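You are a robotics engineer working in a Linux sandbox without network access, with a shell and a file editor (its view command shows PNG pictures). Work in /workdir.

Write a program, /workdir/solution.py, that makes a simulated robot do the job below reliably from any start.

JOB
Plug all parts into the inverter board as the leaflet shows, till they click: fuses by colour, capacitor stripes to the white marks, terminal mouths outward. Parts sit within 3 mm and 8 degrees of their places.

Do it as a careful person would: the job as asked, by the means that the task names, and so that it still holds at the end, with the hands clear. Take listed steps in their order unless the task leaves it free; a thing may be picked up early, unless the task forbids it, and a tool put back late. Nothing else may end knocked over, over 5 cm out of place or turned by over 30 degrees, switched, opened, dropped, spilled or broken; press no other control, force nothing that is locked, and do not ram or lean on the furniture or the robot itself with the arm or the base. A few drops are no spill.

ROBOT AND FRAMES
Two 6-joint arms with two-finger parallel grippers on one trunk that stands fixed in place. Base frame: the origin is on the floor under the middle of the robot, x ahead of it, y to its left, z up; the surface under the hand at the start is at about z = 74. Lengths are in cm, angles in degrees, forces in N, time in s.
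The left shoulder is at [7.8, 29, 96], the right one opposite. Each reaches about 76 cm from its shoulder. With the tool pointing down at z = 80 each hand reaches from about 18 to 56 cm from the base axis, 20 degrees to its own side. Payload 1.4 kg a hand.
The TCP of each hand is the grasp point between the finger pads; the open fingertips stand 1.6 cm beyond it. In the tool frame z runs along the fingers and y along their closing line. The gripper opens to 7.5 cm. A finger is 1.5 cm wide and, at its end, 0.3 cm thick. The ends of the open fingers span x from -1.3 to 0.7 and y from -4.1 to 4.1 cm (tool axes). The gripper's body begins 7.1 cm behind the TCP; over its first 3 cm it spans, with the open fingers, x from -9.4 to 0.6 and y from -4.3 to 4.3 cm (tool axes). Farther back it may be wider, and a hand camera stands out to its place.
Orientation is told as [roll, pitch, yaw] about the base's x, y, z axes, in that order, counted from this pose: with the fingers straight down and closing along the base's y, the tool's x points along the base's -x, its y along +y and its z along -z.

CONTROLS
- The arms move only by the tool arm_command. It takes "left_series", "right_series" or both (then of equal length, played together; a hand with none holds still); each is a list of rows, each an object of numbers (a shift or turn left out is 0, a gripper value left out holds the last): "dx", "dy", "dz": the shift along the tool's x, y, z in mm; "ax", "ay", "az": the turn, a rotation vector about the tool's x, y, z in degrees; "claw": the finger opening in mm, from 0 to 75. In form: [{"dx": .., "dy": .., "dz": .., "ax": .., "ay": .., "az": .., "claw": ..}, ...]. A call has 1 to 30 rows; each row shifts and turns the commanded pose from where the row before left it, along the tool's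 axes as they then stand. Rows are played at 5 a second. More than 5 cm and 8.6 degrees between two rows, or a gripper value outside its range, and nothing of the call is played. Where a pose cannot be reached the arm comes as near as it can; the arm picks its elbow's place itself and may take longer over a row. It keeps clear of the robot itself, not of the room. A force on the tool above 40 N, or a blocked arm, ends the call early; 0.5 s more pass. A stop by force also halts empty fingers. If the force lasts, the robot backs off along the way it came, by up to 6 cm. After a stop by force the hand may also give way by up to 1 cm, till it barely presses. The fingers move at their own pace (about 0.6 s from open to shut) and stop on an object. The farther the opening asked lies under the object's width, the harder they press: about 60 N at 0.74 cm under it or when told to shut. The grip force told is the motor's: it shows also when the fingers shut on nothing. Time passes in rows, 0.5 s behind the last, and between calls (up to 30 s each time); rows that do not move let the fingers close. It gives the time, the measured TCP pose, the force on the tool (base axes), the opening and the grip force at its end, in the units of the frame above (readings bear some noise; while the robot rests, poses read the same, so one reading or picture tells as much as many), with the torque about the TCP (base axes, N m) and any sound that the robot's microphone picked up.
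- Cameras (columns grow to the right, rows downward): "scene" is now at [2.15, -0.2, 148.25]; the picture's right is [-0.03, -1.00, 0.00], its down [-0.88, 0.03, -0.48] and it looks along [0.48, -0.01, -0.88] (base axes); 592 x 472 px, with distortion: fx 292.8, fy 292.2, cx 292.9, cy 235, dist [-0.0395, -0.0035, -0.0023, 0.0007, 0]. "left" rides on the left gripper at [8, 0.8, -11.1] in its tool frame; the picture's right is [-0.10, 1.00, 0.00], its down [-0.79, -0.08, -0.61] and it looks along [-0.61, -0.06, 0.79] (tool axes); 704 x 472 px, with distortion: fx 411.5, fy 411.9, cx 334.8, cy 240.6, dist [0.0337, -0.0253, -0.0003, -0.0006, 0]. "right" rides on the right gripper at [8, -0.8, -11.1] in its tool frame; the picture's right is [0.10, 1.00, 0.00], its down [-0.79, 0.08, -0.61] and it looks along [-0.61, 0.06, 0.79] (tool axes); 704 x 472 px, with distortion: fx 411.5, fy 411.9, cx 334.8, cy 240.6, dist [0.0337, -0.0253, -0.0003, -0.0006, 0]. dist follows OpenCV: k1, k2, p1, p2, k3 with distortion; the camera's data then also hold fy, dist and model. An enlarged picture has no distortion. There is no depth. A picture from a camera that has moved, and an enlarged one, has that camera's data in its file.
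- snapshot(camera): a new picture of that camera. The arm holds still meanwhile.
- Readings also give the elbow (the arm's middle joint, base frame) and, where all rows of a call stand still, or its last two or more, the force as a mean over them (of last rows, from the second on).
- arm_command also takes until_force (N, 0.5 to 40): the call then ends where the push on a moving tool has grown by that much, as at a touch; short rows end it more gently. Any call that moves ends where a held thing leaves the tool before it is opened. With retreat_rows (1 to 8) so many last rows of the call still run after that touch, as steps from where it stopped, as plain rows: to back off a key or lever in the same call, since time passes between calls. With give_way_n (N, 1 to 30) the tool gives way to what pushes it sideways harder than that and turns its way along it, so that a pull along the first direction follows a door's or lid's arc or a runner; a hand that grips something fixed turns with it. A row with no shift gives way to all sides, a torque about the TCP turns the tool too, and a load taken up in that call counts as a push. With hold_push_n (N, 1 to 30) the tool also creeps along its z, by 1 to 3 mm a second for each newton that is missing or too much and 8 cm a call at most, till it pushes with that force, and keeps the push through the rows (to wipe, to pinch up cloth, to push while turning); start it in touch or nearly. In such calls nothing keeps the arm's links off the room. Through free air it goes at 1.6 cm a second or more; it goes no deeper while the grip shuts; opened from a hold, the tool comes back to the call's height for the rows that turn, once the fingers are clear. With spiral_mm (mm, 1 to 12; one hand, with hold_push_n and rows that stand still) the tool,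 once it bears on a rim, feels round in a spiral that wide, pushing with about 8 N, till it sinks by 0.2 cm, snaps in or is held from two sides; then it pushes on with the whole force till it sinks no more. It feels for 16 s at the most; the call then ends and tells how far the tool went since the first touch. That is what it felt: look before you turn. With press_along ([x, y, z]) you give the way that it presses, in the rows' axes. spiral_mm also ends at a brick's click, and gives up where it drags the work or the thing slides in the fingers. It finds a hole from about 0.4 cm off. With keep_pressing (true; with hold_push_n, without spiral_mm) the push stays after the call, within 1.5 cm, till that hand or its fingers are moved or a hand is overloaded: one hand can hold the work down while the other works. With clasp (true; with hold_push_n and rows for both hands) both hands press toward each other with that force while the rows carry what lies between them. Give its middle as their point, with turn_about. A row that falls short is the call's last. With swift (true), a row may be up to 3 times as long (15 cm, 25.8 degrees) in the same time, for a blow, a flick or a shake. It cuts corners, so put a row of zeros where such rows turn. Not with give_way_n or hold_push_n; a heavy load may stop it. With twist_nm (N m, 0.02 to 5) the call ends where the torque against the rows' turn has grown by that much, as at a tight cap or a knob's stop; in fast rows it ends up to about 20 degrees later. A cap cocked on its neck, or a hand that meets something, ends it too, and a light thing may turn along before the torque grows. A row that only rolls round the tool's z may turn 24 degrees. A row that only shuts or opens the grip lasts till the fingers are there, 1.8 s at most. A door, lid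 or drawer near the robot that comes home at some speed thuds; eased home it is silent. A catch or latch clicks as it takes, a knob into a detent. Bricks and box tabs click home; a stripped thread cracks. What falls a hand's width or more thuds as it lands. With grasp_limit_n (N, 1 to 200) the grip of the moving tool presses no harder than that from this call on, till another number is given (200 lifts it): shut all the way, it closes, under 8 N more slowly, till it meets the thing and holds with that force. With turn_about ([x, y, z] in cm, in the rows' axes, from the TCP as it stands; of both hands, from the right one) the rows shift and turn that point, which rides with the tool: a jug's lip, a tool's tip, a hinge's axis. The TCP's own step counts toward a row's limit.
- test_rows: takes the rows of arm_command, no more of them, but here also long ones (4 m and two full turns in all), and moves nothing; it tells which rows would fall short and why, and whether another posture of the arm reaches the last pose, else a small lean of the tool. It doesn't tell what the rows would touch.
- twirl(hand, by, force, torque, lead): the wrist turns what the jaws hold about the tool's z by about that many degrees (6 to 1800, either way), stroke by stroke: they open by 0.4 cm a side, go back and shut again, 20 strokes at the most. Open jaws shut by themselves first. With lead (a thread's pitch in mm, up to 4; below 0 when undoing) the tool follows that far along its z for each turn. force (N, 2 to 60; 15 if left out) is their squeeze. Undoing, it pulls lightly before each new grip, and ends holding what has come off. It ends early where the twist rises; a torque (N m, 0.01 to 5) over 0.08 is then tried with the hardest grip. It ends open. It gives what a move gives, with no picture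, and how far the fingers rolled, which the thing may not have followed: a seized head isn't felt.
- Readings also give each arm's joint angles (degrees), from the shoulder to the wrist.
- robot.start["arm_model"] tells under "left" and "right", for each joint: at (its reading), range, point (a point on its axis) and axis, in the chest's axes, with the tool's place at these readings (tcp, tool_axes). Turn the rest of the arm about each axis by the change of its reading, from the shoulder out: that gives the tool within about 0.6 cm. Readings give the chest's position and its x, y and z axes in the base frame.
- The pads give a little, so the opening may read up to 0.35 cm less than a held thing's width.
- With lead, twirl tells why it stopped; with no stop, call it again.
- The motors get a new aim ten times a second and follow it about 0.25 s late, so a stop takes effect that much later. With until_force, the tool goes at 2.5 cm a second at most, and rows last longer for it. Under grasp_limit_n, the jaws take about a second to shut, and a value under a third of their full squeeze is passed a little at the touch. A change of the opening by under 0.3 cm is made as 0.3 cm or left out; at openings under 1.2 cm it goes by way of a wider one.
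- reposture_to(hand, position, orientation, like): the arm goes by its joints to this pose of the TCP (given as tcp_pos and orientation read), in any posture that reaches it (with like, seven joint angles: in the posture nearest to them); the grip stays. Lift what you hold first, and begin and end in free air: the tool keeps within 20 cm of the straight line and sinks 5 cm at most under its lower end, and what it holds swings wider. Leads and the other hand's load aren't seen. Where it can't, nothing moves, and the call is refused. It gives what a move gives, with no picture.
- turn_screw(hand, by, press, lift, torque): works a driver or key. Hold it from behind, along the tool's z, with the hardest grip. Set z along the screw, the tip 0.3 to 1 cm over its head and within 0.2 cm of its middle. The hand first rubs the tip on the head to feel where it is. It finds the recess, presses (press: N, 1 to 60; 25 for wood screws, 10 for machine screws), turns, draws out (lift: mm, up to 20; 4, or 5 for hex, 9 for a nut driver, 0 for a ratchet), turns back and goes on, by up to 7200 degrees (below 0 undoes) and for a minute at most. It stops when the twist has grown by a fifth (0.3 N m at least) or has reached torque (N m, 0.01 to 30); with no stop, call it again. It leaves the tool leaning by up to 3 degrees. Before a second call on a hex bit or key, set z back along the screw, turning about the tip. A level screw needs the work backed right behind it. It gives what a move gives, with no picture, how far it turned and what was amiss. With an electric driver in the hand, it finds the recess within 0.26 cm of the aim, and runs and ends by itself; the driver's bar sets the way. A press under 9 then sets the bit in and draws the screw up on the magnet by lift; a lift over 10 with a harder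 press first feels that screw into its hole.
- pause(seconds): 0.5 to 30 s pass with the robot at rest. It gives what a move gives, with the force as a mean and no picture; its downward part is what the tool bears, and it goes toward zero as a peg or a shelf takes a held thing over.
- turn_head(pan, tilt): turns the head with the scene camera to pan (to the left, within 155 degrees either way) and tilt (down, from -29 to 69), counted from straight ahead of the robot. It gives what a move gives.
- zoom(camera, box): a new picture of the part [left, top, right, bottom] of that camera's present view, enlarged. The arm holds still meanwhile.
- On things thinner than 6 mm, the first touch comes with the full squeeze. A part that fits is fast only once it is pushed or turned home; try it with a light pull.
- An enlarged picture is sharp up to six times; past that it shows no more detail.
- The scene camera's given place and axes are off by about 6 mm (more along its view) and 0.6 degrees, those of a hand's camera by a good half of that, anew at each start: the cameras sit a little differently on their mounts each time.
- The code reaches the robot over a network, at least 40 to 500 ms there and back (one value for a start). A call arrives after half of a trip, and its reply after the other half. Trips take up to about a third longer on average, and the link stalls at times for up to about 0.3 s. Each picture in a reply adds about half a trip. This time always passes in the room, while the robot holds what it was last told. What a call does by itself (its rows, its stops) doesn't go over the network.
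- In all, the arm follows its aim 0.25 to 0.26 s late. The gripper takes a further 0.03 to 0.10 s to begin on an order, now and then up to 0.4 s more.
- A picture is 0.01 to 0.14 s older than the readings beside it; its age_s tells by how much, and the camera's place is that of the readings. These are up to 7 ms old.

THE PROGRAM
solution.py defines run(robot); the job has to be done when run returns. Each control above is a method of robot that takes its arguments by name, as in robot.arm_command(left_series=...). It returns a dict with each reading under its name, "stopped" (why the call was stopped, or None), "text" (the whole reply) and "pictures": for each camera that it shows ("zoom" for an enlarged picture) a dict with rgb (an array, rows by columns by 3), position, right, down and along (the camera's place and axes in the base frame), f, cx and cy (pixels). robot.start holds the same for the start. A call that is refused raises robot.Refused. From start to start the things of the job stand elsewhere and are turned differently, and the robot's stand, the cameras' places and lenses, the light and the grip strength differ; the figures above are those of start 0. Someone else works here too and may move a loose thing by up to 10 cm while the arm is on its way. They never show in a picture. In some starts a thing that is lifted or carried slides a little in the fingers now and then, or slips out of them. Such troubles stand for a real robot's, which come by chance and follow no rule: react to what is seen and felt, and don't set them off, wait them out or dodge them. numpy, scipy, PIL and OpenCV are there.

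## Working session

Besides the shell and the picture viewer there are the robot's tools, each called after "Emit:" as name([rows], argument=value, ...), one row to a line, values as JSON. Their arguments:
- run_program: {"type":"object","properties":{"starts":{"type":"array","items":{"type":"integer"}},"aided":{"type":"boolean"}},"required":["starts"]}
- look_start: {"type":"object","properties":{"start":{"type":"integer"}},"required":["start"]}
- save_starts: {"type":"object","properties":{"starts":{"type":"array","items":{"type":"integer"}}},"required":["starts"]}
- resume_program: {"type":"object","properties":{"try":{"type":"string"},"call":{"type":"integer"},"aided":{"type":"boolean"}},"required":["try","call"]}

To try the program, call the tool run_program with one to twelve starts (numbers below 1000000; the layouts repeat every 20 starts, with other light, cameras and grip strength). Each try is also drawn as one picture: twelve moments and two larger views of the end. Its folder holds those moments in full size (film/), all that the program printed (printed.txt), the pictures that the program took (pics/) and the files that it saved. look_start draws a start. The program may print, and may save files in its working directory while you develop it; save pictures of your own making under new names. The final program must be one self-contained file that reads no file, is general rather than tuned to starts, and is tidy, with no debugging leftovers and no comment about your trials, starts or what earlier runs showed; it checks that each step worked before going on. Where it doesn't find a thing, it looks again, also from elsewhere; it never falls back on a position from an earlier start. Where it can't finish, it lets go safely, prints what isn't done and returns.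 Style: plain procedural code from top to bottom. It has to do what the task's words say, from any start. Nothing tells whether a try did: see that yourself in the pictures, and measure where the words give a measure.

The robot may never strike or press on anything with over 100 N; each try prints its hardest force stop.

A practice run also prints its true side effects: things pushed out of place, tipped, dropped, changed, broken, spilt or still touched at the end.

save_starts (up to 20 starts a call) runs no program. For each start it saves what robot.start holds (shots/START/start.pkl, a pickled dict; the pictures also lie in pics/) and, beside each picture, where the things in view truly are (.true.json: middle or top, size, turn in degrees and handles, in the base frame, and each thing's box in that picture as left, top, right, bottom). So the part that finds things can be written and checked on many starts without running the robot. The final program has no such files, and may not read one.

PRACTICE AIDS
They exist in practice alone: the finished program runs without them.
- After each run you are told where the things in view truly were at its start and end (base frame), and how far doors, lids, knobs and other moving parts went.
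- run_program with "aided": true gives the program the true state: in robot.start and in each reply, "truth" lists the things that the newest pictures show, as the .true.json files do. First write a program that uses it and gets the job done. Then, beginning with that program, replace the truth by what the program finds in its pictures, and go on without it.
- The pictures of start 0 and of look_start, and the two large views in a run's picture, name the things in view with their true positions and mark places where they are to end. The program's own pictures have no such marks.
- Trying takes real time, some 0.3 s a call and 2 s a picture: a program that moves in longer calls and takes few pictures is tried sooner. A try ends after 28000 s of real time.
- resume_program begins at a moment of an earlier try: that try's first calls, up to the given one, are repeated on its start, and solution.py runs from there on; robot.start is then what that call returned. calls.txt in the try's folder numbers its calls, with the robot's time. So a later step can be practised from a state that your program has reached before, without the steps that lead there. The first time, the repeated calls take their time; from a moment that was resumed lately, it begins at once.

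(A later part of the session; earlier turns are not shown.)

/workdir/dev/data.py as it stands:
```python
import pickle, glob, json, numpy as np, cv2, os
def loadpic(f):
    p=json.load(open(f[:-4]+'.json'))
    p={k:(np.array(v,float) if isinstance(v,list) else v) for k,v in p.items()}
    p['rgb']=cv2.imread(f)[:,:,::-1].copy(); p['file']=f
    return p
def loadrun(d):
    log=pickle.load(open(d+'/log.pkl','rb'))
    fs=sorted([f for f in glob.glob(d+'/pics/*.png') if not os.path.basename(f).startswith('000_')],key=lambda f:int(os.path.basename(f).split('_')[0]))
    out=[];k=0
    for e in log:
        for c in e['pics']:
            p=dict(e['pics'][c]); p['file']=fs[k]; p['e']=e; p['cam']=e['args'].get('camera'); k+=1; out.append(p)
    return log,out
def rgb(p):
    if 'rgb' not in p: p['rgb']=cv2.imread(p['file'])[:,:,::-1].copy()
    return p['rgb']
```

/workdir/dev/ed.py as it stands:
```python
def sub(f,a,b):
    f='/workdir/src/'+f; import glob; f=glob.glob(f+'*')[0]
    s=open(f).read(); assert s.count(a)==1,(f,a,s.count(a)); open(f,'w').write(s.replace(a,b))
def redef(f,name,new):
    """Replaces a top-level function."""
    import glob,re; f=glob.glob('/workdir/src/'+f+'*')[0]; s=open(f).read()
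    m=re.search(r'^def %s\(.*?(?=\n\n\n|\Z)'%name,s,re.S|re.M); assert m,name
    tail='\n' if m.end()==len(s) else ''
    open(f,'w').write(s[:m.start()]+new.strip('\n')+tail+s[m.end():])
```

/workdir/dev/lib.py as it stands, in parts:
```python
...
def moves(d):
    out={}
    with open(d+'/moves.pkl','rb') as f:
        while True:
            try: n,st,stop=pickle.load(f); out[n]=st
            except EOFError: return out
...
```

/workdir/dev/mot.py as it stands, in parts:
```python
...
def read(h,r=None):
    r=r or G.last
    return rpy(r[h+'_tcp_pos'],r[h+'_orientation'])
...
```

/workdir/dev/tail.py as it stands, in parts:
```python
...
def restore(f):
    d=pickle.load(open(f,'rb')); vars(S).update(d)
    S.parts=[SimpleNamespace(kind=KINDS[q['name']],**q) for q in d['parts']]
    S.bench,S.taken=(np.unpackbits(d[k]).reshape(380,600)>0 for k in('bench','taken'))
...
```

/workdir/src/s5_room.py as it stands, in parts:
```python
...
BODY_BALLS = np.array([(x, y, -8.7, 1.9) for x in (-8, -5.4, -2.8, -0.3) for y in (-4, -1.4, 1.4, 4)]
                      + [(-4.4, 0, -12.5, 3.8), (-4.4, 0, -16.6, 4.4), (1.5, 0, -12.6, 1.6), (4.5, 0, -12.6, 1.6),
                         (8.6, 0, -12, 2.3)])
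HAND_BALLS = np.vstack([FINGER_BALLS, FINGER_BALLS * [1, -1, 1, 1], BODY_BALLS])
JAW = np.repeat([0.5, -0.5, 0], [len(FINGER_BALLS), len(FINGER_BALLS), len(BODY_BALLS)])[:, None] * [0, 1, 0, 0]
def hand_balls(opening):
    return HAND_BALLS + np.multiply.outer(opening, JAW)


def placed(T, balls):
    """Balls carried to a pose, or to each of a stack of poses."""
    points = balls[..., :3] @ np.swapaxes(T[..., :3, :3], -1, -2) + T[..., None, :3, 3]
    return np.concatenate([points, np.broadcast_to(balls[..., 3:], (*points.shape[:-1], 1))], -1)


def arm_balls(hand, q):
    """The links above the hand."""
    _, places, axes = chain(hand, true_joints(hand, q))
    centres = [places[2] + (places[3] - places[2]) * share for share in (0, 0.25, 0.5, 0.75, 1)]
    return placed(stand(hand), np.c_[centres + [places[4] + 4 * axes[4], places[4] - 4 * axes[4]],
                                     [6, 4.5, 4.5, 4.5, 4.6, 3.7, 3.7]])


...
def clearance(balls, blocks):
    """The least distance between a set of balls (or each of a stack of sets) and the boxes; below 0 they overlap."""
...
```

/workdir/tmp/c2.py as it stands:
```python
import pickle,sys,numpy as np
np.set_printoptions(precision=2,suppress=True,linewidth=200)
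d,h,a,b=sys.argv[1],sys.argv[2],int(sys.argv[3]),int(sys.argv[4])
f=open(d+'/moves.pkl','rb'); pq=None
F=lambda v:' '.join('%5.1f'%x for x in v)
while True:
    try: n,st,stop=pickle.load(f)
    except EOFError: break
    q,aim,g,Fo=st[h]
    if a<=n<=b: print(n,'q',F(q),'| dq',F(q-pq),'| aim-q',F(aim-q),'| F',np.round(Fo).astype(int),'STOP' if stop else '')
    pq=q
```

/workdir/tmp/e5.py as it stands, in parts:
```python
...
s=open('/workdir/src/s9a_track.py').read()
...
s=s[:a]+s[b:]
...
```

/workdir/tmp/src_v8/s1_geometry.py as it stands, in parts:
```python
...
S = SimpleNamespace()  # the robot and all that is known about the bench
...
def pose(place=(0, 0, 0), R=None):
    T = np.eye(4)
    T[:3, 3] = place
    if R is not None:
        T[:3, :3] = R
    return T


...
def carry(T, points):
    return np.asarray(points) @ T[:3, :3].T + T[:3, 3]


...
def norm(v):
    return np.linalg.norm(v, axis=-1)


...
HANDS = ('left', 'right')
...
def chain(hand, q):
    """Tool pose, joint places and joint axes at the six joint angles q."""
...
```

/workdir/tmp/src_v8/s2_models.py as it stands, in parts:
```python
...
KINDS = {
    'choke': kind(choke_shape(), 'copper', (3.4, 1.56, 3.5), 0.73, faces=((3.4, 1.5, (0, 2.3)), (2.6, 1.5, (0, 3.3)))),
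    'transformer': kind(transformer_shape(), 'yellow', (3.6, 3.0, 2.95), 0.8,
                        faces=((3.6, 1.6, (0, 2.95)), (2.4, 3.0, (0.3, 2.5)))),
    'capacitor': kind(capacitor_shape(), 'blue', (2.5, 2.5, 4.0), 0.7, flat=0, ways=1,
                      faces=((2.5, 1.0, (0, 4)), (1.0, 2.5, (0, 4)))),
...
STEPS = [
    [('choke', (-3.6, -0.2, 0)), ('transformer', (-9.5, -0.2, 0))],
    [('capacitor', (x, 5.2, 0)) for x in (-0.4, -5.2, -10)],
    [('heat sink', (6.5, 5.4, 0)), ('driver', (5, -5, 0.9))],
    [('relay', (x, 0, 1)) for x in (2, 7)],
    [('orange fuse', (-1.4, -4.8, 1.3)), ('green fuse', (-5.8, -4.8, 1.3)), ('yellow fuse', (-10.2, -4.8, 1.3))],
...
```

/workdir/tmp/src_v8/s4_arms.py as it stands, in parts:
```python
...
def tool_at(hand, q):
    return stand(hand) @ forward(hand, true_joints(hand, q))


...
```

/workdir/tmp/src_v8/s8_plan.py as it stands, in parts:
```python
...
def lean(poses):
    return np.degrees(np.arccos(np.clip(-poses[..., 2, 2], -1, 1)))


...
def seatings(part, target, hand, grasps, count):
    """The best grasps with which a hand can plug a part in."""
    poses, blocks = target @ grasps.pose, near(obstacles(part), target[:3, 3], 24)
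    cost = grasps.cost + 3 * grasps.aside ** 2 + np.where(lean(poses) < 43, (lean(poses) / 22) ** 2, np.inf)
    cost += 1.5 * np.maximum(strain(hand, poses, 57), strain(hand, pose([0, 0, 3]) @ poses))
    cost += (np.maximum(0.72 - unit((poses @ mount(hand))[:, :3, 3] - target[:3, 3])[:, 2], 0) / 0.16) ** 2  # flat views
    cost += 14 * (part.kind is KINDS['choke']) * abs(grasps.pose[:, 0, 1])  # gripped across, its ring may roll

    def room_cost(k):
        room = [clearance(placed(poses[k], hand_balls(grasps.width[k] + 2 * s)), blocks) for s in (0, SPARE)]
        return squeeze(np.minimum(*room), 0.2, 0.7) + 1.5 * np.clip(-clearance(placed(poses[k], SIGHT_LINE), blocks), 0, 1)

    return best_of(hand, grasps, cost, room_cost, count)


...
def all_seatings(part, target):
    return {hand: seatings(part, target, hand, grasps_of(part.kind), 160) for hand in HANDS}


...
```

```bash
cd /workdir; export OMP_NUM_THREADS=1; grep -H "approached as far" runs/03[1-4]_*/out.txt runs/04[2-4]_*/out.txt | sed 's/out of reach, approached as far as the arm can//' | cut -c6-170; cat > tmp/d4.py <<'E'
exec(open('/workdir/dev/lib.py').read())
import re
for d in sys.argv[1:]:
    M=None
    for l in open(d+'/out.txt'):
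        m=re.match(r'\[(\d+) .*(left|right) hand out of reach, approached',l)
        if m:
            n,h=int(m[1]),m[2]; M=M or moves(d)
            restore(max(f for f in glob.glob(d+'/c0*.pkl') if int(f[-8:-4])<n))
            for k in (n-2,n):
              if k in M:
                q,aim,g,F=M[k][h]
                for nm,x in (('q',q),('aim',aim)):
                    T=tool_at(h,x); print(d[5:],k,h,nm,x.round(0),'tcp',T[:3,3].round(1),'lean %.0f'%lean(T),'hand %.1f arm %.1f'%(clearance(placed(T,hand_balls(g)),[S.stand]),clearance(arm_balls(h,x),[S.stand])), 'elbow/wrist',arm_balls(h,x)[[0,4],:3].round(0).ravel())
E
python3 tmp/d4.py runs/03[1-4]_* runs/04[2-4]_* | cut -c1-200
```

```text
032_start15/out.txt:[176 410s]   text: left hand : row 1 (row 1: the arm would meet the other arm; short by 2.6 cm and 3.0 degrees)
032_start15/out.txt:[185 419s]   text: left hand : row 3 (row 3: the arm would meet the other arm; short by 2.9 cm and 3.0 degrees)
032_start15/out.txt:[189 423s]   text: left hand : row 2 (row 2: joint 4 at its end (1 is at the shoulder); short by 2.7 cm and 2.0 degrees)
032_start15/out.txt:[224 483s]   text: right hand : row 5 (row 5: the arm would meet the other arm; short by 0.9 cm and 1.0 degrees)
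032_start15/out.txt:[225 486s]   text: left hand : row 1 (row 1: the arm would meet the other arm; short by 3.9 cm and 1.0 degrees)
032_start15/out.txt:[227 490s]   text: right hand : row 1 (row 1: the arm would meet the other arm; short by 3.9 cm and 1.0 degrees)
032_start15/out.txt:[228 492s]   text: left hand : row 1 (row 1: the arm would meet the other arm; short by 3.7 cm and 1.0 degrees)
032_start15/out.txt:[230 496s]   text: right hand : row 1 (row 1: the arm would meet the other arm; short by 3.8 cm and 1.0 degrees)
032_start15/out.txt:[231 500s]   text: left hand : row 1 (row 1: the arm would meet the other arm; short by 3.9 cm and 1.0 degrees)
032_start15/out.txt:[233 504s]   text: right hand : row 1 (row 1: the arm would meet the other arm; short by 3.8 cm and 1.0 degrees)
032_start15/out.txt:[234 507s]   text: left hand : row 1 (row 1: the arm would meet the other arm; short by 4.1 cm and 1.0 degrees)
032_start15/out.txt:[236 511s]   text: right hand : row 1 (row 1: the arm would meet the other arm; short by 3.7 cm and 1.0 degrees)
032_start15/out.txt:[237 514s]   text: left hand : row 1 (row 1: the arm would meet the other arm; short by 4.0 cm and 1.0 degrees)
032_start15/out.txt:[239 517s]   text: right hand : row 1 (row 1: the arm would meet the other arm; short by 4.0 cm and 1.0 degrees)
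032_start15/out.txt:[240 521s]   text: left hand : row 1 (row 1: the arm would meet the other arm; short by 3.8 cm and 1.0 degrees)
032_start15/out.txt:[242 525s]   text: right hand : row 1 (row 1: the arm would meet the other arm; short by 3.8 cm and 1.0 degrees)
032_start15/out.txt:[243 528s]   text: left hand : row 1 (row 1: the arm would meet the other arm; short by 4.0 cm and 1.0 degrees)
032_start15/out.txt:[245 532s]   text: right hand : row 1 (row 1: the arm would meet the other arm; short by 3.6 cm and 1.0 degrees)
032_start15/out.txt:[246 534s]   text: left hand : row 1 (row 1: the arm would meet the other arm; short by 3.9 cm and 1.0 degrees)
032_start15/out.txt:[248 538s]   text: right hand : row 1 (row 1: the arm would meet the other arm; short by 3.7 cm and 1.0 degrees)
032_start15/out.txt:[249 541s]   text: left hand : row 1 (row 1: the arm would meet the other arm; short by 3.9 cm and 1.0 degrees)
032_start15/out.txt:[251 544s]   text: left hand : row 1 (row 1: the arm would meet the other arm; short by 4.0 cm and 1.0 degrees)
032_start15/out.txt:[252 545s]   text: right hand : row 1 (row 1: the arm would meet the other arm; short by 3.9 cm and 1.0 degrees)
032_start15/out.txt:[255 547s]   text: left hand : row 1 (row 1: the arm would meet the other arm; short by 4.1 cm and 1.0 degrees)
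032_start15/out.txt:[256 548s]   text: right hand : row 1 (row 1: the arm would meet the other arm; short by 3.8 cm and 1.0 degrees)
032_start15/out.txt:[259 551s]   text: left hand : row 1 (row 1: the arm would meet the other arm; short by 3.9 cm and 1.0 degrees)
032_start15/out.txt:[260 552s]   text: right hand : row 1 (row 1: the arm would meet the other arm; short by 3.8 cm and 1.0 degrees)
032_start15/out.txt:[262 554s]   text: right hand : row 1 (row 1: the arm would meet the other arm; short by 3.8 cm and 1.0 degrees)
032_start15/out.txt:[264 558s]   text: left hand : row 1 (row 1: the arm would meet the other arm; short by 3.9 cm and 1.0 degrees)
032_start15/out.txt:[266 560s]   text: right hand : row 1 (row 1: the arm would meet the other arm; short by 3.9 cm and 1.0 degrees)
032_start15/out.txt:[268 564s]   text: left hand : row 1 (row 1: the arm would meet the other arm; short by 3.8 cm and 1.0 degrees)
032_start15/out.txt:[270 567s]   text: right hand : row 1 (row 1: the arm would meet the other arm; short by 3.8 cm and 1.0 degrees)
032_start15/out.txt:[271 570s]   text: left hand : row 1 (row 1: the arm would meet the other arm; short by 4.0 cm and 1.0 degrees)
032_start15/out.txt:[273 574s]   text: right hand : row 1 (row 1: the arm would meet the other arm; short by 3.8 cm and 1.0 degrees)
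032_start15/out.txt:[275 578s]   text: left hand : row 1 (row 1: the arm would meet the other arm; short by 4.0 cm and 1.0 degrees)
032_start15/out.txt:[277 581s]   text: right hand : row 1 (row 1: the arm would meet the other arm; short by 3.7 cm and 1.0 degrees)
032_start15/out.txt:[279 585s]   text: left hand : row 1 (row 1: the arm would meet the other arm; short by 4.0 cm and 1.0 degrees)
032_start15/out.txt:[282 588s]   text: left hand : row 1 (row 1: the arm would meet the other arm; short by 3.9 cm and 1.0 degrees)
032_start15/out.txt:[283 589s]   text: right hand : row 1 (row 1: the arm would meet the other arm; short by 3.8 cm and 1.0 degrees)
032_start15/out.txt:[285 591s]   text: left hand : row 1 (row 1: the arm would meet the other arm; short by 3.8 cm and 1.0 degrees)
032_start15/out.txt:[286 592s]   text: right hand : row 1 (row 1: the arm would meet the other arm; short by 3.7 cm and 1.0 degrees)
032_start15/out.txt:[288 594s]   text: left hand : row 1 (row 1: the arm would meet the other arm; short by 4.1 cm and 1.0 degrees)
032_start15/out.txt:[289 595s]   text: right hand : row 1 (row 1: the arm would meet the other arm; short by 3.9 cm and 1.0 degrees)
032_start15/out.txt:[291 597s]   text: left hand : row 1 (row 1: the arm would meet the other arm; short by 3.9 cm and 1.0 degrees)
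032_start15/out.txt:[292 598s]   text: right hand : row 1 (row 1: the arm would meet the other arm; short by 3.7 cm and 1.0 degrees)
032_start15/out.txt:[295 600s]   text: left hand : row 1 (row 1: the arm would meet the other arm; short by 3.8 cm and 1.0 degrees)
032_start15/out.txt:[296 602s]   text: right hand : row 1 (row 1: the arm would meet the other arm; short by 3.8 cm and 1.0 degrees)
032_start15/out.txt:[299 604s]   text: left hand : row 1 (row 1: the arm would meet the other arm; short by 3.9 cm and 1.0 degrees)
032_start15/out.txt:[300 605s]   text: right hand : row 1 (row 1: the arm would meet the other arm; short by 3.8 cm and 1.0 degrees)
032_start15/out.txt:[302 607s]   text: left hand : row 1 (row 1: the arm would meet the other arm; short by 3.9 cm and 1.0 degrees)
032_start15/out.txt:[303 608s]   text: right hand : row 1 (row 1: the arm would meet the other arm; short by 3.8 cm and 1.0 degrees)
032_start15/out.txt:[305 610s]   text: left hand : row 1 (row 1: the arm would meet the other arm; short by 4.0 cm and 1.0 degrees)
032_start15/out.txt:[306 611s]   text: right hand : row 1 (row 1: the arm would meet the other arm; short by 3.7 cm and 1.0 degrees)
032_start15/out.txt:[308 612s]   text: left hand : row 1 (row 1: the arm would meet the other arm; short by 3.9 cm and 1.0 degrees)
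032_start15/out.txt:[309 614s]   text: right hand : row 1 (row 1: the arm would meet the other arm; short by 3.8 cm and 1.0 degrees)
032_start15/out.txt:[311 615s]   text: left hand : row 1 (row 1: the arm would meet the other arm; short by 3.9 cm and 1.0 degrees)
032_start15/out.txt:[312 616s]   text: right hand : row 1 (row 1: the arm would meet the other arm; short by 3.7 cm and 1.0 degrees)
032_start15/out.txt:[314 618s]   text: left hand : row 1 (row 1: the arm would meet the other arm; short by 3.9 cm and 1.0 degrees)
032_start15/out.txt:[315 620s]   text: right hand : row 1 (row 1: the arm would meet the other arm; short by 3.9 cm and 1.0 degrees)
032_start15/out.txt:[317 622s]   text: left hand : row 1 (row 1: the arm would meet the other arm; short by 3.9 cm and 1.0 degrees)
032_start15/out.txt:[318 623s]   text: right hand : row 1 (row 1: the arm would meet the other arm; short by 3.9 cm and 1.0 degrees)
032_start15/out.txt:[320 624s]   text: right hand : row 1 (row 1: the arm would meet the other arm; short by 3.8 cm and 1.0 degrees)
032_start15/out.txt:[321 627s]   text: left hand : row 1 (row 1: the arm would meet the other arm; short by 4.0 cm and 1.0 degrees)
032_start15/out.txt:[323 630s]   text: right hand : row 1 (row 1: the arm would meet the other arm; short by 3.7 cm and 1.0 degrees)
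032_start15/out.txt:[324 633s]   text: left hand : row 1 (row 1: the arm would meet the other arm; short by 3.8 cm and 1.0 degrees)
032_start15/out.txt:[326 636s]   text: right hand : row 1 (row 1: the arm would meet the other arm; short by 3.9 cm and 1.0 degrees)
032_start15/out.txt:[327 639s]   text: left hand : row 1 (row 1: the arm would meet the other arm; short by 4.0 cm and 1.0 degrees)
032_start15/out.txt:[329 645s]   text: left hand : row 1 (row 1: the arm would meet the other arm; short by 3.9 cm and 1.0 degrees)
032_start15/out.txt:[330 646s]   text: right hand : row 1 (row 1: the arm would meet the other arm; short by 3.7 cm and 1.0 degrees)
032_start16/out.txt:[460 1178s]   text: left hand : row 13 (row 13: the arm would meet the robot's body; short by 1.1 cm and 0.0 degrees)
032_start16/out.txt:[461 1180s]   text: left hand : row 1 (row 1: the arm would meet the robot's body; short by 1.1 cm and 8.0 degrees)
032_start16/out.txt:[463 1185s]   text: left hand : row 9 (row 9: the arm would meet the robot's body; short by 1.2 cm and 0.0 degrees)
033_start15/out.txt:[158 348s]   text: right hand : row 3 (row 3: the arm would meet the other arm; short by 0.9 cm and 0.0 degrees)
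033_start15/out.txt:[160 351s]   text: right hand : row 1 (row 1: the arm would meet the other arm; short by 1.8 cm and 2.0 degrees)
034_start30/out.txt:[73 175s]   text: right hand : row 4 (row 4: the arm would meet the robot's body; short by 0.6 cm and 0.0 degrees)
034_start33/out.txt:[81 174s]   text: left hand : row 26 (row 26: the arm would meet the robot's body; short by 1.0 cm and 8.0 degrees)
042_start36/out.txt:[196 420s]   text: right hand : row 23 (row 23: the arm would meet the robot's body; short by 0.3 cm and 4.0 degrees)
042_start36/out.txt:[237 528s]   text: right hand : row 9 (row 9: the arm would meet the robot's body; short by 1.6 cm and 8.0 degrees)
042_start36/out.txt:[281 651s]   text: right hand : row 11 (row 11: the arm would meet the robot's body; short by 1.0 cm and 6.0 degrees)
042_start37/out.txt:[434 696s]   text: right hand : row 9 (row 9: the arm would meet the robot's body; short by 1.1 cm and 3.0 degrees)
042_start41/out.txt:[572 1126s]   text: left hand : row 9 (row 9: the arm would meet the robot's body; short by 1.7 cm and 3.0 degrees)
044_start56/out.txt:[562 1246s]   text: right hand : row 1 (row 1: the arm would meet the robot's body; short by 1.2 cm and 2.0 degrees)
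032_start15 174 left q [25. 56. 61. 66. 90. 97.] tcp [47.3  7.6 80.9] lean 1 hand 25.3 arm 20.1 elbow/wrist [ 26.  22. 111.  49.  12. 105.]
032_start15 174 left aim [25. 54. 61. 65. 89. 96.] tcp [47.7  7.3 82.1] lean 2 hand 25.6 arm 20.6 elbow/wrist [ 26.  22. 111.  48.  12. 106.]
032_start15 176 left q [25. 56. 61. 66. 90. 97.] tcp [47.3  7.6 81. ] lean 1 hand 25.3 arm 20.1 elbow/wrist [ 26.  22. 111.  49.  12. 105.]
032_start15 176 left aim [25. 58. 63. 62. 89. 97.] tcp [47.3  7.9 78.7] lean 1 hand 25.2 arm 19.8 elbow/wrist [ 27.  22. 110.  49.  12. 103.]
032_start15 183 left q [26. 52. 47. 78. 92. 97.] tcp [49.   6.5 90.3] lean 6 hand 28.3 arm 21.1 elbow/wrist [ 25.  22. 112.  48.  11. 114.]
032_start15 183 left aim [26. 52. 50. 74. 91. 97.] tcp [49.1  6.5 88.7] lean 6 hand 27.9 arm 21.2 elbow/wrist [ 25.  22. 112.  48.  11. 113.]
032_start15 185 left q [27. 58. 40. 86. 93. 97.] tcp [47.5  7.2 88.5] lean 4 hand 27.3 arm 19.6 elbow/wrist [ 26.  21. 110.  49.  10. 113.]
032_start15 185 left aim [26. 70. 43. 83. 94. 96.] tcp [45.   9.  76.7] lean 15 hand 24.5 arm 16.1 elbow/wrist [ 29.  20. 105.  51.   9. 100.]
032_start15 189 left q [27. 46. 40. 87. 95. 97.] tcp [47.6  7.1 98.3] lean 11 hand 30.5 arm 22.7 elbow/wrist [ 23.  22. 114.  45.  12. 122.]
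032_start15 189 left aim [27. 49. 39. 87. 95. 97.] tcp [47.7  7.1 95.3] lean 8 hand 29.4 arm 21.8 elbow/wrist [ 24.  22. 113.  46.  11. 119.]
032_start15 222 right q [ 59.  32.  90.  41. 120. 105.] tcp [34.1 11.3 88.4] lean 37 hand 7.8 arm 14.0 elbow/wrist [ 13. -14. 118.  25.   6. 111.]
032_start15 222 right aim [ 59.  32.  90.  40. 121. 105.] tcp [34.2 11.6 88.5] lean 38 hand 7.8 arm 13.8 elbow/wrist [ 13. -14. 118.  25.   6. 110.]
032_start15 224 right q [ 41.  33.  98.  52. 102.  92.] tcp [33.6 -2.3 82.2] lean 13 hand 8.9 arm 15.6 elbow/wrist [ 17. -17. 118.  34.  -3. 107.]
032_start15 224 right aim [-61.   4.  94.  79.  91.  -0.] tcp [ 17.9 -51.9 100.8] lean 6 hand 15.4 arm 28.5 elbow/wrist [  7. -32. 122.  19. -53. 125.]
032_start15 225 left q [25. 51. 62. 66. 89. 97.] tcp [47.9  7.1 84.5] lean 4 hand 26.0 arm 21.4 elbow/wrist [ 25.  22. 112.  48.  12. 108.]
032_start15 225 left aim [ 29.  19. 129.  34.  89.  71.] tcp [26.6 14.9 79.3] lean 1 hand 4.2 arm 9.9 elbow/wrist [ 14.  26. 121.  30.  18. 103.]
032_start15 225 right q [ 41.  33.  98.  52. 101.  91.] tcp [33.4 -2.3 82.2] lean 12 hand 8.8 arm 15.6 elbow/wrist [ 17. -17. 118.  34.  -3. 107.]
032_start15 225 right aim [-61.   4.  94.  79.  91.  -0.] tcp [ 17.9 -51.9 100.8] lean 6 hand 15.4 arm 28.5 elbow/wrist [  7. -32. 122.  19. -53. 125.]
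032_start15 227 right q [ 41.  33.  98.  52. 101.  91.] tcp [33.4 -2.3 82.2] lean 12 hand 8.8 arm 15.6 elbow/wrist [ 17. -17. 118.  34.  -3. 107.]
032_start15 227 right aim [-61.   4.  94.  81.  89.  -0.] tcp [ 18.  -51.1 100.8] lean 5 hand 15.2 arm 28.5 elbow/wrist [  7. -32. 122.  19. -53. 125.]
032_start15 228 left q [25. 51. 62. 66. 89. 97.] tcp [48.   7.1 84.6] lean 4 hand 26.0 arm 21.4 elbow/wrist [ 25.  22. 112.  48.  12. 108.]
032_start15 228 left aim [ 29.  19. 129.  34.  89.  71.] tcp [26.6 14.9 79.3] lean 1 hand 4.2 arm 9.9 elbow/wrist [ 14.  26. 121.  30.  18. 103.]
032_start15 228 right q [ 41.  33.  98.  52. 101.  91.] tcp [33.4 -2.3 82.2] lean 12 hand 8.8 arm 15.6 elbow/wrist [ 17. -17. 118.  34.  -3. 107.]
032_start15 228 right aim [-61.   4.  94.  81.  89.  -0.] tcp [ 18.  -51.1 100.8] lean 5 hand 15.2 arm 28.5 elbow/wrist [  7. -32. 122.  19. -53. 125.]
032_start15 230 right q [ 41.  32.  99.  52. 101.  90.] tcp [33.3 -2.4 82.2] lean 12 hand 8.8 arm 15.6 elbow/wrist [ 17. -17. 118.  34.  -3. 107.]
032_start15 230 right aim [-61.   4.  94.  81.  89.  -0.] tcp [ 18.  -51.1 100.8] lean 5 hand 15.2 arm 28.5 elbow/wrist [  7. -32. 122.  19. -53. 125.]
032_start15 231 left q [25. 51. 61. 66. 89. 97.] tcp [48.   7.1 84.6] lean 4 hand 26.0 arm 21.4 elbow/wrist [ 25.  22. 112.  48.  12. 108.]
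032_start15 231 left aim [ 29.  19. 129.  34.  89.  71.] tcp [26.6 14.9 79.3] lean 1 hand 4.2 arm 9.9 elbow/wrist [ 14.  26. 121.  30.  18. 103.]
< truncated lines 111-218 >
...  17.  57. 124.]
032_start15 289 right q [ 41.  32.  99.  52. 101.  90.] tcp [33.1 -2.5 82.3] lean 12 hand 8.7 arm 15.6 elbow/wrist [ 17. -18. 118.  34.  -3. 107.]
032_start15 289 right aim [-61.   4.  94.  81.  89.  -0.] tcp [ 18.  -51.1 100.8] lean 5 hand 15.2 arm 28.5 elbow/wrist [  7. -32. 122.  19. -53. 125.]
032_start15 289 left q [25. 51. 61. 66. 89. 97.] tcp [48.1  7.1 84.6] lean 4 hand 26.1 arm 21.4 elbow/wrist [ 25.  22. 112.  48.  12. 108.]
032_start15 289 left aim [-61.   3.  95.  80.  90.  -1.] tcp [ 16.4  54.1 100.2] lean 3 hand 16.5 arm 28.9 elbow/wrist [  6.  35. 122.  17.  57. 124.]
032_start15 291 left q [25. 51. 61. 66. 89. 97.] tcp [48.1  7.1 84.6] lean 4 hand 26.1 arm 21.4 elbow/wrist [ 25.  22. 112.  48.  12. 108.]
032_start15 291 left aim [-61.   3.  95.  80.  90.  -1.] tcp [ 16.4  54.1 100.2] lean 3 hand 16.5 arm 28.9 elbow/wrist [  6.  35. 122.  17.  57. 124.]
032_start15 292 right q [ 41.  32.  99.  52. 101.  90.] tcp [33.1 -2.5 82.3] lean 12 hand 8.7 arm 15.6 elbow/wrist [ 17. -18. 118.  34.  -3. 107.]
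032_start15 292 right aim [-61.   4.  94.  81.  89.  -0.] tcp [ 18.  -51.1 100.8] lean 5 hand 15.2 arm 28.5 elbow/wrist [  7. -32. 122.  19. -53. 125.]
032_start15 295 left q [25. 51. 61. 66. 89. 97.] tcp [48.1  7.1 84.6] lean 4 hand 26.1 arm 21.4 elbow/wrist [ 25.  22. 112.  48.  12. 108.]
032_start15 295 left aim [-61.   3.  95.  80.  90.  -1.] tcp [ 16.4  54.1 100.2] lean 3 hand 16.5 arm 28.9 elbow/wrist [  6.  35. 122.  17.  57. 124.]
032_start15 294 right q [ 41.  32.  99.  52. 101.  90.] tcp [33.1 -2.5 82.3] lean 12 hand 8.7 arm 15.6 elbow/wrist [ 17. -18. 118.  34.  -3. 107.]
032_start15 294 right aim [-61.   4.  94.  81.  89.  -0.] tcp [ 18.  -51.1 100.8] lean 5 hand 15.2 arm 28.5 elbow/wrist [  7. -32. 122.  19. -53. 125.]
032_start15 296 right q [ 41.  32.  99.  52. 101.  90.] tcp [33.1 -2.5 82.3] lean 12 hand 8.7 arm 15.6 elbow/wrist [ 17. -18. 118.  34.  -3. 107.]
032_start15 296 right aim [-61.   4.  94.  81.  89.  -0.] tcp [ 18.  -51.1 100.8] lean 5 hand 15.2 arm 28.5 elbow/wrist [  7. -32. 122.  19. -53. 125.]
032_start15 299 left q [25. 51. 61. 66. 89. 97.] tcp [48.1  7.1 84.6] lean 4 hand 26.1 arm 21.4 elbow/wrist [ 25.  22. 112.  48.  12. 108.]
032_start15 299 left aim [-61.   3.  95.  80.  90.  -1.] tcp [ 16.4  54.1 100.2] lean 3 hand 16.5 arm 28.9 elbow/wrist [  6.  35. 122.  17.  57. 124.]
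032_start15 298 right q [ 41.  32.  99.  52. 101.  90.] tcp [33.1 -2.5 82.3] lean 12 hand 8.7 arm 15.6 elbow/wrist [ 17. -18. 118.  34.  -3. 107.]
032_start15 298 right aim [-61.   4.  94.  81.  89.  -0.] tcp [ 18.  -51.1 100.8] lean 5 hand 15.2 arm 28.5 elbow/wrist [  7. -32. 122.  19. -53. 125.]
032_start15 300 right q [ 41.  32.  99.  52. 101.  90.] tcp [33.1 -2.5 82.3] lean 12 hand 8.7 arm 15.6 elbow/wrist [ 17. -18. 118.  34.  -3. 107.]
032_start15 300 right aim [-61.   4.  94.  81.  89.  -0.] tcp [ 18.  -51.1 100.8] lean 5 hand 15.2 arm 28.5 elbow/wrist [  7. -32. 122.  19. -53. 125.]
032_start15 300 left q [25. 51. 61. 66. 89. 97.] tcp [48.1  7.1 84.6] lean 4 hand 26.1 arm 21.4 elbow/wrist [ 25.  22. 112.  48.  12. 108.]
032_start15 300 left aim [-61.   3.  95.  80.  90.  -1.] tcp [ 16.4  54.1 100.2] lean 3 hand 16.5 arm 28.9 elbow/wrist [  6.  35. 122.  17.  57. 124.]
032_start15 302 left q [25. 51. 61. 66. 89. 97.] tcp [48.1  7.1 84.6] lean 4 hand 26.1 arm 21.4 elbow/wrist [ 25.  22. 112.  48.  12. 108.]
032_start15 302 left aim [-61.   3.  95.  80.  90.  -1.] tcp [ 16.4  54.1 100.2] lean 3 hand 16.5 arm 28.9 elbow/wrist [  6.  35. 122.  17.  57. 124.]
032_start15 303 right q [ 41.  32.  99.  52. 101.  90.] tcp [33.1 -2.5 82.3] lean 12 hand 8.7 arm 15.6 elbow/wrist [ 17. -18. 118.  34.  -3. 107.]
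032_start15 303 right aim [-61.   4.  94.  81.  89.  -0.] tcp [ 18.  -51.1 100.8] lean 5 hand 15.2 arm 28.5 elbow/wrist [  7. -32. 122.  19. -53. 125.]
032_start15 303 left q [25. 51. 61. 66. 89. 97.] tcp [48.1  7.1 84.6] lean 4 hand 26.1 arm 21.4 elbow/wrist [ 25.  22. 112.  48.  12. 108.]
032_start15 303 left aim [-61.   3.  95.  80.  90.  -1.] tcp [ 16.4  54.1 100.2] lean 3 hand 16.5 arm 28.9 elbow/wrist [  6.  35. 122.  17.  57. 124.]
032_start15 305 left q [25. 51. 61. 66. 89. 97.] tcp [48.1  7.1 84.6] lean 4 hand 26.1 arm 21.4 elbow/wrist [ 25.  22. 112.  48.  12. 108.]
032_start15 305 left aim [-61.   3.  95.  80.  90.  -1.] tcp [ 16.4  54.1 100.2] lean 3 hand 16.5 arm 28.9 elbow/wrist [  6.  35. 122.  17.  57. 124.]
032_start15 306 right q [ 41.  32.  99.  52. 101.  90.] tcp [33.1 -2.5 82.3] lean 12 hand 8.7 arm 15.6 elbow/wrist [ 17. -18. 118.  34.  -3. 107.]
032_start15 306 right aim [-61.   4.  94.  81.  89.  -0.] tcp [ 18.  -51.1 100.8] lean 5 hand 15.2 arm 28.5 elbow/wrist [  7. -32. 122.  19. -53. 125.]
032_start15 306 left q [25. 51. 61. 66. 89. 97.] tcp [48.1  7.1 84.6] lean 4 hand 26.1 arm 21.4 elbow/wrist [ 25.  22. 112.  48.  12. 108.]
032_start15 306 left aim [-61.   3.  95.  80.  90.  -1.] tcp [ 16.4  54.1 100.2] lean 3 hand 16.5 arm 28.9 elbow/wrist [  6.  35. 122.  17.  57. 124.]
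032_start15 308 left q [25. 51. 61. 66. 89. 97.] tcp [48.1  7.1 84.5] lean 4 hand 26.1 arm 21.4 elbow/wrist [ 25.  22. 112.  48.  12. 108.]
032_start15 308 left aim [-61.   3.  95.  80.  90.  -1.] tcp [ 16.4  54.1 100.2] lean 3 hand 16.5 arm 28.9 elbow/wrist [  6.  35. 122.  17.  57. 124.]
032_start15 309 right q [ 41.  32.  99.  52. 101.  90.] tcp [33.1 -2.5 82.3] lean 12 hand 8.7 arm 15.6 elbow/wrist [ 17. -18. 118.  34.  -3. 107.]
032_start15 309 right aim [-61.   4.  94.  81.  89.  -0.] tcp [ 18.  -51.1 100.8] lean 5 hand 15.2 arm 28.5 elbow/wrist [  7. -32. 122.  19. -53. 125.]
032_start15 309 left q [25. 51. 61. 66. 89. 97.] tcp [48.1  7.1 84.5] lean 4 hand 26.1 arm 21.4 elbow/wrist [ 25.  22. 112.  48.  12. 108.]
032_start15 309 left aim [-61.   3.  95.  80.  90.  -1.] tcp [ 16.4  54.1 100.2] lean 3 hand 16.5 arm 28.9 elbow/wrist [  6.  35. 122.  17.  57. 124.]
032_start15 311 left q [25. 51. 61. 66. 89. 97.] tcp [48.1  7.1 84.5] lean 4 hand 26.1 arm 21.4 elbow/wrist [ 25.  22. 112.  48.  12. 108.]
032_start15 311 left aim [-61.   3.  95.  80.  90.  -1.] tcp [ 16.4  54.1 100.2] lean 3 hand 16.5 arm 28.9 elbow/wrist [  6.  35. 122.  17.  57. 124.]
032_start15 312 right q [ 41.  32.  99.  52. 101.  90.] tcp [33.1 -2.5 82.3] lean 12 hand 8.7 arm 15.6 elbow/wrist [ 17. -18. 118.  34.  -3. 107.]
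032_start15 312 right aim [-61.   4.  94.  81.  89.  -0.] tcp [ 18.  -51.1 100.8] lean 5 hand 15.2 arm 28.5 elbow/wrist [  7. -32. 122.  19. -53. 125.]
032_start15 312 left q [25. 51. 61. 66. 89. 97.] tcp [48.1  7.1 84.5] lean 4 hand 26.1 arm 21.4 elbow/wrist [ 25.  22. 112.  48.  12. 108.]
032_start15 312 left aim [-61.   3.  95.  80.  90.  -1.] tcp [ 16.4  54.1 100.2] lean 3 hand 16.5 arm 28.9 elbow/wrist [  6.  35. 122.  17.  57. 124.]
032_start15 314 left q [25. 51. 61. 66. 89. 97.] tcp [48.1  7.1 84.5] lean 4 hand 26.1 arm 21.4 elbow/wrist [ 25.  22. 112.  48.  12. 108.]
032_start15 314 left aim [-61.   3.  95.  80.  90.  -1.] tcp [ 16.4  54.1 100.2] lean 3 hand 16.5 arm 28.9 elbow/wrist [  6.  35. 122.  17.  57. 124.]
032_start15 315 right q [ 41.  32.  99.  52. 101.  90.] tcp [33.1 -2.5 82.3] lean 12 hand 8.7 arm 15.6 elbow/wrist [ 17. -18. 118.  34.  -3. 107.]
032_start15 315 right aim [-61.   4.  94.  81.  89.  -0.] tcp [ 18.  -51.1 100.8] lean 5 hand 15.2 arm 28.5 elbow/wrist [  7. -32. 122.  19. -53. 125.]
032_start15 315 left q [25. 51. 61. 66. 89. 97.] tcp [48.1  7.1 84.5] lean 4 hand 26.1 arm 21.4 elbow/wrist [ 25.  22. 112.  48.  12. 108.]
032_start15 315 left aim [-61.   3.  95.  80.  90.  -1.] tcp [ 16.4  54.1 100.2] lean 3 hand 16.5 arm 28.9 elbow/wrist [  6.  35. 122.  17.  57. 124.]
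032_start15 317 left q [25. 51. 61. 66. 89. 97.] tcp [48.1  7.1 84.5] lean 4 hand 26.1 arm 21.4 elbow/wrist [ 25.  22. 112.  48.  12. 108.]
032_start15 317 left aim [-61.   3.  95.  80.  90.  -1.] tcp [ 16.4  54.1 100.2] lean 3 hand 16.5 arm 28.9 elbow/wrist [  6.  35. 122.  17.  57. 124.]
032_start15 318 right q [ 41.  32.  99.  52. 101.  90.] tcp [33.1 -2.5 82.3] lean 12 hand 8.7 arm 15.6 elbow/wrist [ 17. -18. 118.  34.  -3. 107.]
032_start15 318 right aim [-61.   4.  94.  81.  89.  -0.] tcp [ 18.  -51.1 100.8] lean 5 hand 15.2 arm 28.5 elbow/wrist [  7. -32. 122.  19. -53. 125.]
032_start15 318 right q [ 41.  32.  99.  52. 101.  90.] tcp [33.1 -2.5 82.3] lean 12 hand 8.7 arm 15.6 elbow/wrist [ 17. -18. 118.  34.  -3. 107.]
032_start15 318 right aim [-61.   4.  94.  81.  89.  -0.] tcp [ 18.  -51.1 100.8] lean 5 hand 15.2 arm 28.5 elbow/wrist [  7. -32. 122.  19. -53. 125.]
032_start15 320 right q [ 41.  32.  99.  52. 101.  90.] tcp [33.1 -2.5 82.3] lean 12 hand 8.7 arm 15.6 elbow/wrist [ 17. -18. 118.  34.  -3. 107.]
032_start15 320 right aim [-61.   4.  94.  81.  89.  -0.] tcp [ 18.  -51.1 100.8] lean 5 hand 15.2 arm 28.5 elbow/wrist [  7. -32. 122.  19. -53. 125.]
032_start15 321 left q [25. 51. 61. 66. 89. 97.] tcp [48.1  7.1 84.5] lean 4 hand 26.1 arm 21.4 elbow/wrist [ 25.  22. 112.  48.  12. 108.]
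032_start15 321 left aim [ 29.  19. 129.  34.  89.  71.] tcp [26.6 14.9 79.3] lean 1 hand 4.2 arm 9.9 elbow/wrist [ 14.  26. 121.  30.  18. 103.]
032_start15 321 right q [ 41.  32.  99.  52. 101.  90.] tcp [33.1 -2.5 82.3] lean 12 hand 8.7 arm 15.6 elbow/wrist [ 17. -18. 118.  34.  -3. 107.]
032_start15 321 right aim [-61.   4.  94.  81.  89.  -0.] tcp [ 18.  -51.1 100.8] lean 5 hand 15.2 arm 28.5 elbow/wrist [  7. -32. 122.  19. -53. 125.]
032_start15 323 right q [ 41.  32.  99.  52. 101.  90.] tcp [33.1 -2.5 82.3] lean 12 hand 8.7 arm 15.6 elbow/wrist [ 17. -18. 118.  34.  -3. 107.]
032_start15 323 right aim [-61.   4.  94.  81.  89.  -0.] tcp [ 18.  -51.1 100.8] lean 5 hand 15.2 arm 28.5 elbow/wrist [  7. -32. 122.  19. -53. 125.]
032_start15 324 left q [25. 51. 61. 66. 89. 97.] tcp [48.   7.1 84.5] lean 4 hand 26.1 arm 21.4 elbow/wrist [ 25.  22. 112.  48.  12. 108.]
032_start15 324 left aim [ 29.  19. 129.  34.  89.  71.] tcp [26.6 14.9 79.3] lean 1 hand 4.2 arm 9.9 elbow/wrist [ 14.  26. 121.  30.  18. 103.]
032_start15 324 right q [ 41.  32.  99.  52. 101.  90.] tcp [33.1 -2.5 82.3] lean 12 hand 8.7 arm 15.6 elbow/wrist [ 17. -18. 118.  34.  -3. 107.]
032_start15 324 right aim [-61.   4.  94.  81.  89.  -0.] tcp [ 18.  -51.1 100.8] lean 5 hand 15.2 arm 28.5 elbow/wrist [  7. -32. 122.  19. -53. 125.]
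032_start15 326 right q [ 41.  32.  99.  52. 101.  90.] tcp [33.1 -2.5 82.3] lean 12 hand 8.7 arm 15.6 elbow/wrist [ 17. -18. 118.  34.  -3. 107.]
032_start15 326 right aim [-61.   4.  94.  81.  89.  -0.] tcp [ 18.  -51.1 100.8] lean 5 hand 15.2 arm 28.5 elbow/wrist [  7. -32. 122.  19. -53. 125.]
032_start15 327 left q [25. 51. 61. 66. 89. 97.] tcp [48.   7.1 84.5] lean 4 hand 26.0 arm 21.4 elbow/wrist [ 25.  22. 112.  48.  12. 108.]
032_start15 327 left aim [ 29.  19. 129.  34.  89.  71.] tcp [26.6 14.9 79.3] lean 1 hand 4.2 arm 9.9 elbow/wrist [ 14.  26. 121.  30.  18. 103.]
032_start15 327 left q [25. 51. 61. 66. 89. 97.] tcp [48.   7.1 84.5] lean 4 hand 26.0 arm 21.4 elbow/wrist [ 25.  22. 112.  48.  12. 108.]
032_start15 327 left aim [ 29.  19. 129.  34.  89.  71.] tcp [26.6 14.9 79.3] lean 1 hand 4.2 arm 9.9 elbow/wrist [ 14.  26. 121.  30.  18. 103.]
032_start15 329 left q [25. 51. 61. 66. 89. 97.] tcp [48.   7.1 84.5] lean 4 hand 26.0 arm 21.4 elbow/wrist [ 25.  22. 112.  48.  12. 108.]
032_start15 329 left aim [39. 29. 93. 61. 89. 36.] tcp [30.3  7.3 87.4] lean 1 hand 11.7 arm 19.4 elbow/wrist [ 16.  22. 119.  35.   7. 111.]
032_start15 330 right q [ 41.  32.  99.  52. 101.  90.] tcp [33.1 -2.5 82.3] lean 12 hand 8.7 arm 15.6 elbow/wrist [ 17. -18. 118.  34.  -3. 107.]
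032_start15 330 right aim [-61.   4.  94.  81.  89.  -0.] tcp [ 18.  -51.1 100.8] lean 5 hand 15.2 arm 28.5 elbow/wrist [  7. -32. 122.  19. -53. 125.]
032_start16 458 left q [-61.   4.  96.  80.  90.   0.] tcp [18.5 51.3 99.9] lean 1 hand 14.7 arm 28.1 elbow/wrist [  9.  34. 122.  21.  56. 124.]
032_start16 458 left aim [-61.   4.  96.  81.  91.  -1.] tcp [ 18.1  51.2 100.3] lean 1 hand 14.9 arm 28.4 elbow/wrist [  9.  33. 122.  21.  55. 124.]
032_start16 460 left q [ 35. -52. 150.  45.  91.  30.] tcp [20.1 19.2 92.7] lean 36 hand 5.5 arm 16.0 elbow/wrist [ -9.  41. 112.  12.  27. 114.]
032_start16 460 left aim [ 36. -55. 156.  39.  91.  31.] tcp [20.1 18.7 90.6] lean 38 hand 4.3 arm 13.5 elbow/wrist [ -9.  42. 111.  12.  27. 112.]
032_start16 459 left q [-61.   4.  96.  80.  90.  -0.] tcp [18.5 51.3 99.9] lean 1 hand 14.7 arm 28.1 elbow/wrist [  9.  34. 122.  21.  56. 124.]
032_start16 459 left aim [-61.   4.  96.  81.  91.  -1.] tcp [ 18.1  51.2 100.3] lean 1 hand 14.9 arm 28.4 elbow/wrist [  9.  33. 122.  21.  55. 124.]
032_start16 461 left q [ 35. -53. 150.  44.  91.  31.] tcp [20.5 18.9 92.9] lean 37 hand 6.0 arm 16.0 elbow/wrist [ -9.  41. 112.  12.  27. 114.]
032_start16 461 left aim [  1. -16. 131.  48.  73. -97.] tcp [33.5 29.1 92.9] lean 23 hand 13.4 arm 19.4 elbow/wrist [  1.  30. 121.  26.  30. 116.]
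032_start16 461 left q [ 35. -53. 150.  44.  91.  31.] tcp [20.5 18.9 92.9] lean 37 hand 6.0 arm 16.0 elbow/wrist [ -9.  41. 112.  12.  27. 114.]
032_start16 461 left aim [  1. -16. 131.  48.  73. -97.] tcp [33.5 29.1 92.9] lean 23 hand 13.4 arm 19.4 elbow/wrist [  1.  30. 121.  26.  30. 116.]
032_start16 463 left q [-29. -15. 139.  53.  48.   3.] tcp [25.4 27.7 92.7] lean 41 hand 7.1 arm 15.2 elbow/wrist [  3.  28. 121.  23.  39. 113.]
032_start16 463 left aim [-30. -13. 144.  46.  47.   2.] tcp [25.5 27.6 90.3] lean 43 hand 5.2 arm 12.6 elbow/wrist [  4.  28. 121.  23.  39. 110.]
033_start15 158 right q [ 45.  65.  43.  59.  74. -42.] tcp [42.  11.4 80.3] lean 20 hand 19.6 arm 15.4 elbow/wrist [ 23. -10. 107.  41.   9. 105.]
033_start15 158 right aim [ 45.  63.  41.  61.  73. -42.] tcp [42.3 12.  83.5] lean 23 hand 20.3 arm 16.2 elbow/wrist [ 23. -10. 108.  41.   8. 108.]
033_start15 158 right q [ 45.  65.  43.  59.  74. -42.] tcp [42.  11.4 80.3] lean 20 hand 19.6 arm 15.4 elbow/wrist [ 23. -10. 107.  41.   9. 105.]
033_start15 158 right aim [ 45.  63.  41.  61.  73. -42.] tcp [42.3 12.  83.5] lean 23 hand 20.3 arm 16.2 elbow/wrist [ 23. -10. 108.  41.   8. 108.]
033_start15 160 right q [ 45.  65.  43.  59.  74. -42.] tcp [42.  11.4 80.4] lean 20 hand 19.6 arm 15.4 elbow/wrist [ 23. -10. 107.  41.   9. 105.]
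033_start15 160 right aim [ 45.  63.  37.  65.  74. -42.] tcp [42.2 11.7 84.6] lean 21 hand 20.5 arm 16.1 elbow/wrist [ 23. -10. 108.  40.   8. 109.]
034_start30 73 right q [  57.   30.  115.   38.   81. -114.] tcp [26.  -1.3 77.7] lean 9 hand 0.2 arm 6.2 elbow/wrist [ 14. -17. 119.  24.  -1. 102.]
034_start30 73 right aim [  58.   32.  116.   37.   81. -113.] tcp [25.5 -1.7 76.3] lean 9 hand -0.5 arm 4.9 elbow/wrist [ 14. -16. 118.  24.  -1. 101.]Traceback (most recent call last):
  File "/workdir/tmp/d4.py", line 9, in <module>
    restore(max(f for f in glob.glob(d+'/c0*.pkl') if int(f[-8:-4])<n))
            ~~~^^^^^^^^^^^^^^^^^^^^^^^^^^^^^^^^^^^^^^^^^^^^^^^^^^^^^^^
ValueError: max() iterable argument is empty
```

```bash
cd /workdir; export OMP_NUM_THREADS=1; python3 tmp/d4.py runs/044_start56 2>&1 | cut -c1-170 | head -6; python3 tmp/c2.py runs/044_start56 right 559 566 | head -8 | cut -c1-170
```

```text
044_start56 560 right q [  73.   55.   76.   39.  120. -111.] tcp [32.3 16.5 79.9] lean 32 hand 1.7 arm 1.2 elbow/wrist [ 12.  -6. 111.  19.  15.  99.]
044_start56 560 right aim [  73.   61.   78.   42.  110. -111.] tcp [29.2 12.7 72. ] lean 21 hand -1.6 arm -2.1 elbow/wrist [ 13.  -5. 109.  19.  14.  93.]
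044_start56 562 right q [  73.   55.   77.   38.  120. -111.] tcp [32.2 16.5 79.8] lean 32 hand 1.5 arm 1.1 elbow/wrist [ 12.  -6. 111.  19.  15.  99.]
044_start56 562 right aim [  73.   65.   81.   46.  102. -111.] tcp [25.7  8.3 66.9] lean 17 hand -2.2 arm -2.7 elbow/wrist [ 13.  -4. 107.  19.  13.  89.]
559 q  72.9  54.6  75.4  39.6 118.6 -110.8 | dq   0.0   0.6   0.4  -0.3  -0.1  -0.1 | aim-q   0.1   3.7  -0.1   1.6  -2.6   0.3 | F [-1 -1  8] 
560 q  73.2  54.8  76.2  38.6 119.6 -110.8 | dq   0.3   0.2   0.8  -1.0   1.0   0.0 | aim-q  -0.3   6.2   2.2   3.3  -9.2   0.0 | F [ 0  0 16] 
562 q  73.3  54.7  76.7  38.1 120.1 -110.9 | dq   0.1  -0.0   0.5  -0.5   0.5  -0.1 | aim-q  -0.4  10.5   4.2   7.7 -17.8   0.2 | F [-1  3 18] 
564 q  72.3  54.6  74.5  41.3 116.9 -111.4 | dq  -1.1  -0.1  -2.1   3.2  -3.2  -0.5 | aim-q   1.0  -4.2  -0.3   1.1   3.3   0.4 | F [ 0 -2  8] 
565 q  72.3  54.5  74.4  41.0 117.2 -111.3 | dq  -0.0  -0.1  -0.1  -0.3   0.3   0.1 | aim-q   1.1  -4.0  -0.1   1.4   3.0   0.3 | F [-1 -2  1] 
566 q  72.4  53.2  70.3  46.5 118.0 -110.3 | dq   0.1  -1.3  -4.1   5.5   0.8   1.0 | aim-q   0.2  -1.5  -0.9   0.9   1.0   0.4 | F [ 1 -1 -2] 
```

```bash
cd /workdir; export OMP_NUM_THREADS=1; cat > tmp/d5.py <<'E'
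exec(open('/workdir/dev/lib.py').read())
restore('runs/044_start56/c0514.pkl')
for q in ([73,55,76,39,120,-111],[10,40,90,50,90,0]):
    q=np.array(q,float); T=tool_at('right',q); print(carry(inv(T),arm_balls('right',q)[4:,:3]).ravel())
E
python3 tmp/d5.py; python3 - <<'E'
import sys; sys.path.insert(0,'/workdir/dev')
from ed import *
sub('s8',"""    cost += 14 * (part.kind is KINDS['choke']) * abs(grasps.pose[:, 0, 1])  # gripped across, its ring may roll
""","""    cost += 14 * (part.kind is KINDS['choke']) * abs(grasps.pose[:, 0, 1])  # gripped across, its ring may roll
    wrists = placed(poses, WRIST_BALLS)
    wrists[..., 2] -= 2 + lean(poses)[:, None] / 4  # a press aims the soft arm that much lower
    cost += 1.5 * np.maximum(0.5 - clearance(wrists, [S.stand]), 0)
""")
sub('s5',"""HAND_BALLS = np.vstack""","""WRIST_BALLS = np.vstack([BODY_BALLS[16:], (-4.4, 0, -23, 4.6)])
HAND_BALLS = np.vstack""")
E
cat > tmp/d6.py <<'E'
exec(open('/workdir/dev/lib.py').read())
for f in ('runs/044_start56/c0514.pkl',):
    restore(f); W=WRIST_BALLS
    for name,slot in itertools.chain(*STEPS):
        part=next(p for p in S.parts if p.name==name); target=S.board@pose(slot); out=[]
        keep=S.parts; S.parts=[p for p in keep if p.pose is None or norm(p.pose[:3,3]-target[:3,3])>1]
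        for mode in (0,1):
            WRIST_BALLS=W if mode else W+[0,0,-100,0]; s=all_seatings(part,target)
            out.append(' '.join('%s %.1f/%.1f/%.1f'%(h[0],*[s[h][min(k,len(s[h])-1)][0] for k in (0,40,159)]) if s[h] else '-' for h in HANDS))
        S.parts=keep
        if out[0]!=out[1]: print(name,*out,sep=' | ')
E
python3 tmp/d6.py 2>&1 | head -20
```

```text
[ -1.01   1.28 -23.08  -5.81   3.74 -16.63  -2.99  -3.74 -16.63]
[ -4.4    0.08 -24.03  -0.4   -0.03 -16.63  -8.4    0.03 -16.63]
orange fuse | l 0.2/1.4/3.9 r 0.2/1.7/8.9 | l 0.2/1.4/3.9 r 0.2/1.7/10.2
yellow fuse | l 0.2/1.1/2.5 r 1.2/4.4/14.9 | l 0.2/1.1/2.5 r 1.2/4.5/14.9
terminal | l 0.4/2.2/11.9 r 0.4/1.9/9.7 | l 0.4/2.2/14.9 r 0.4/1.9/9.7
```

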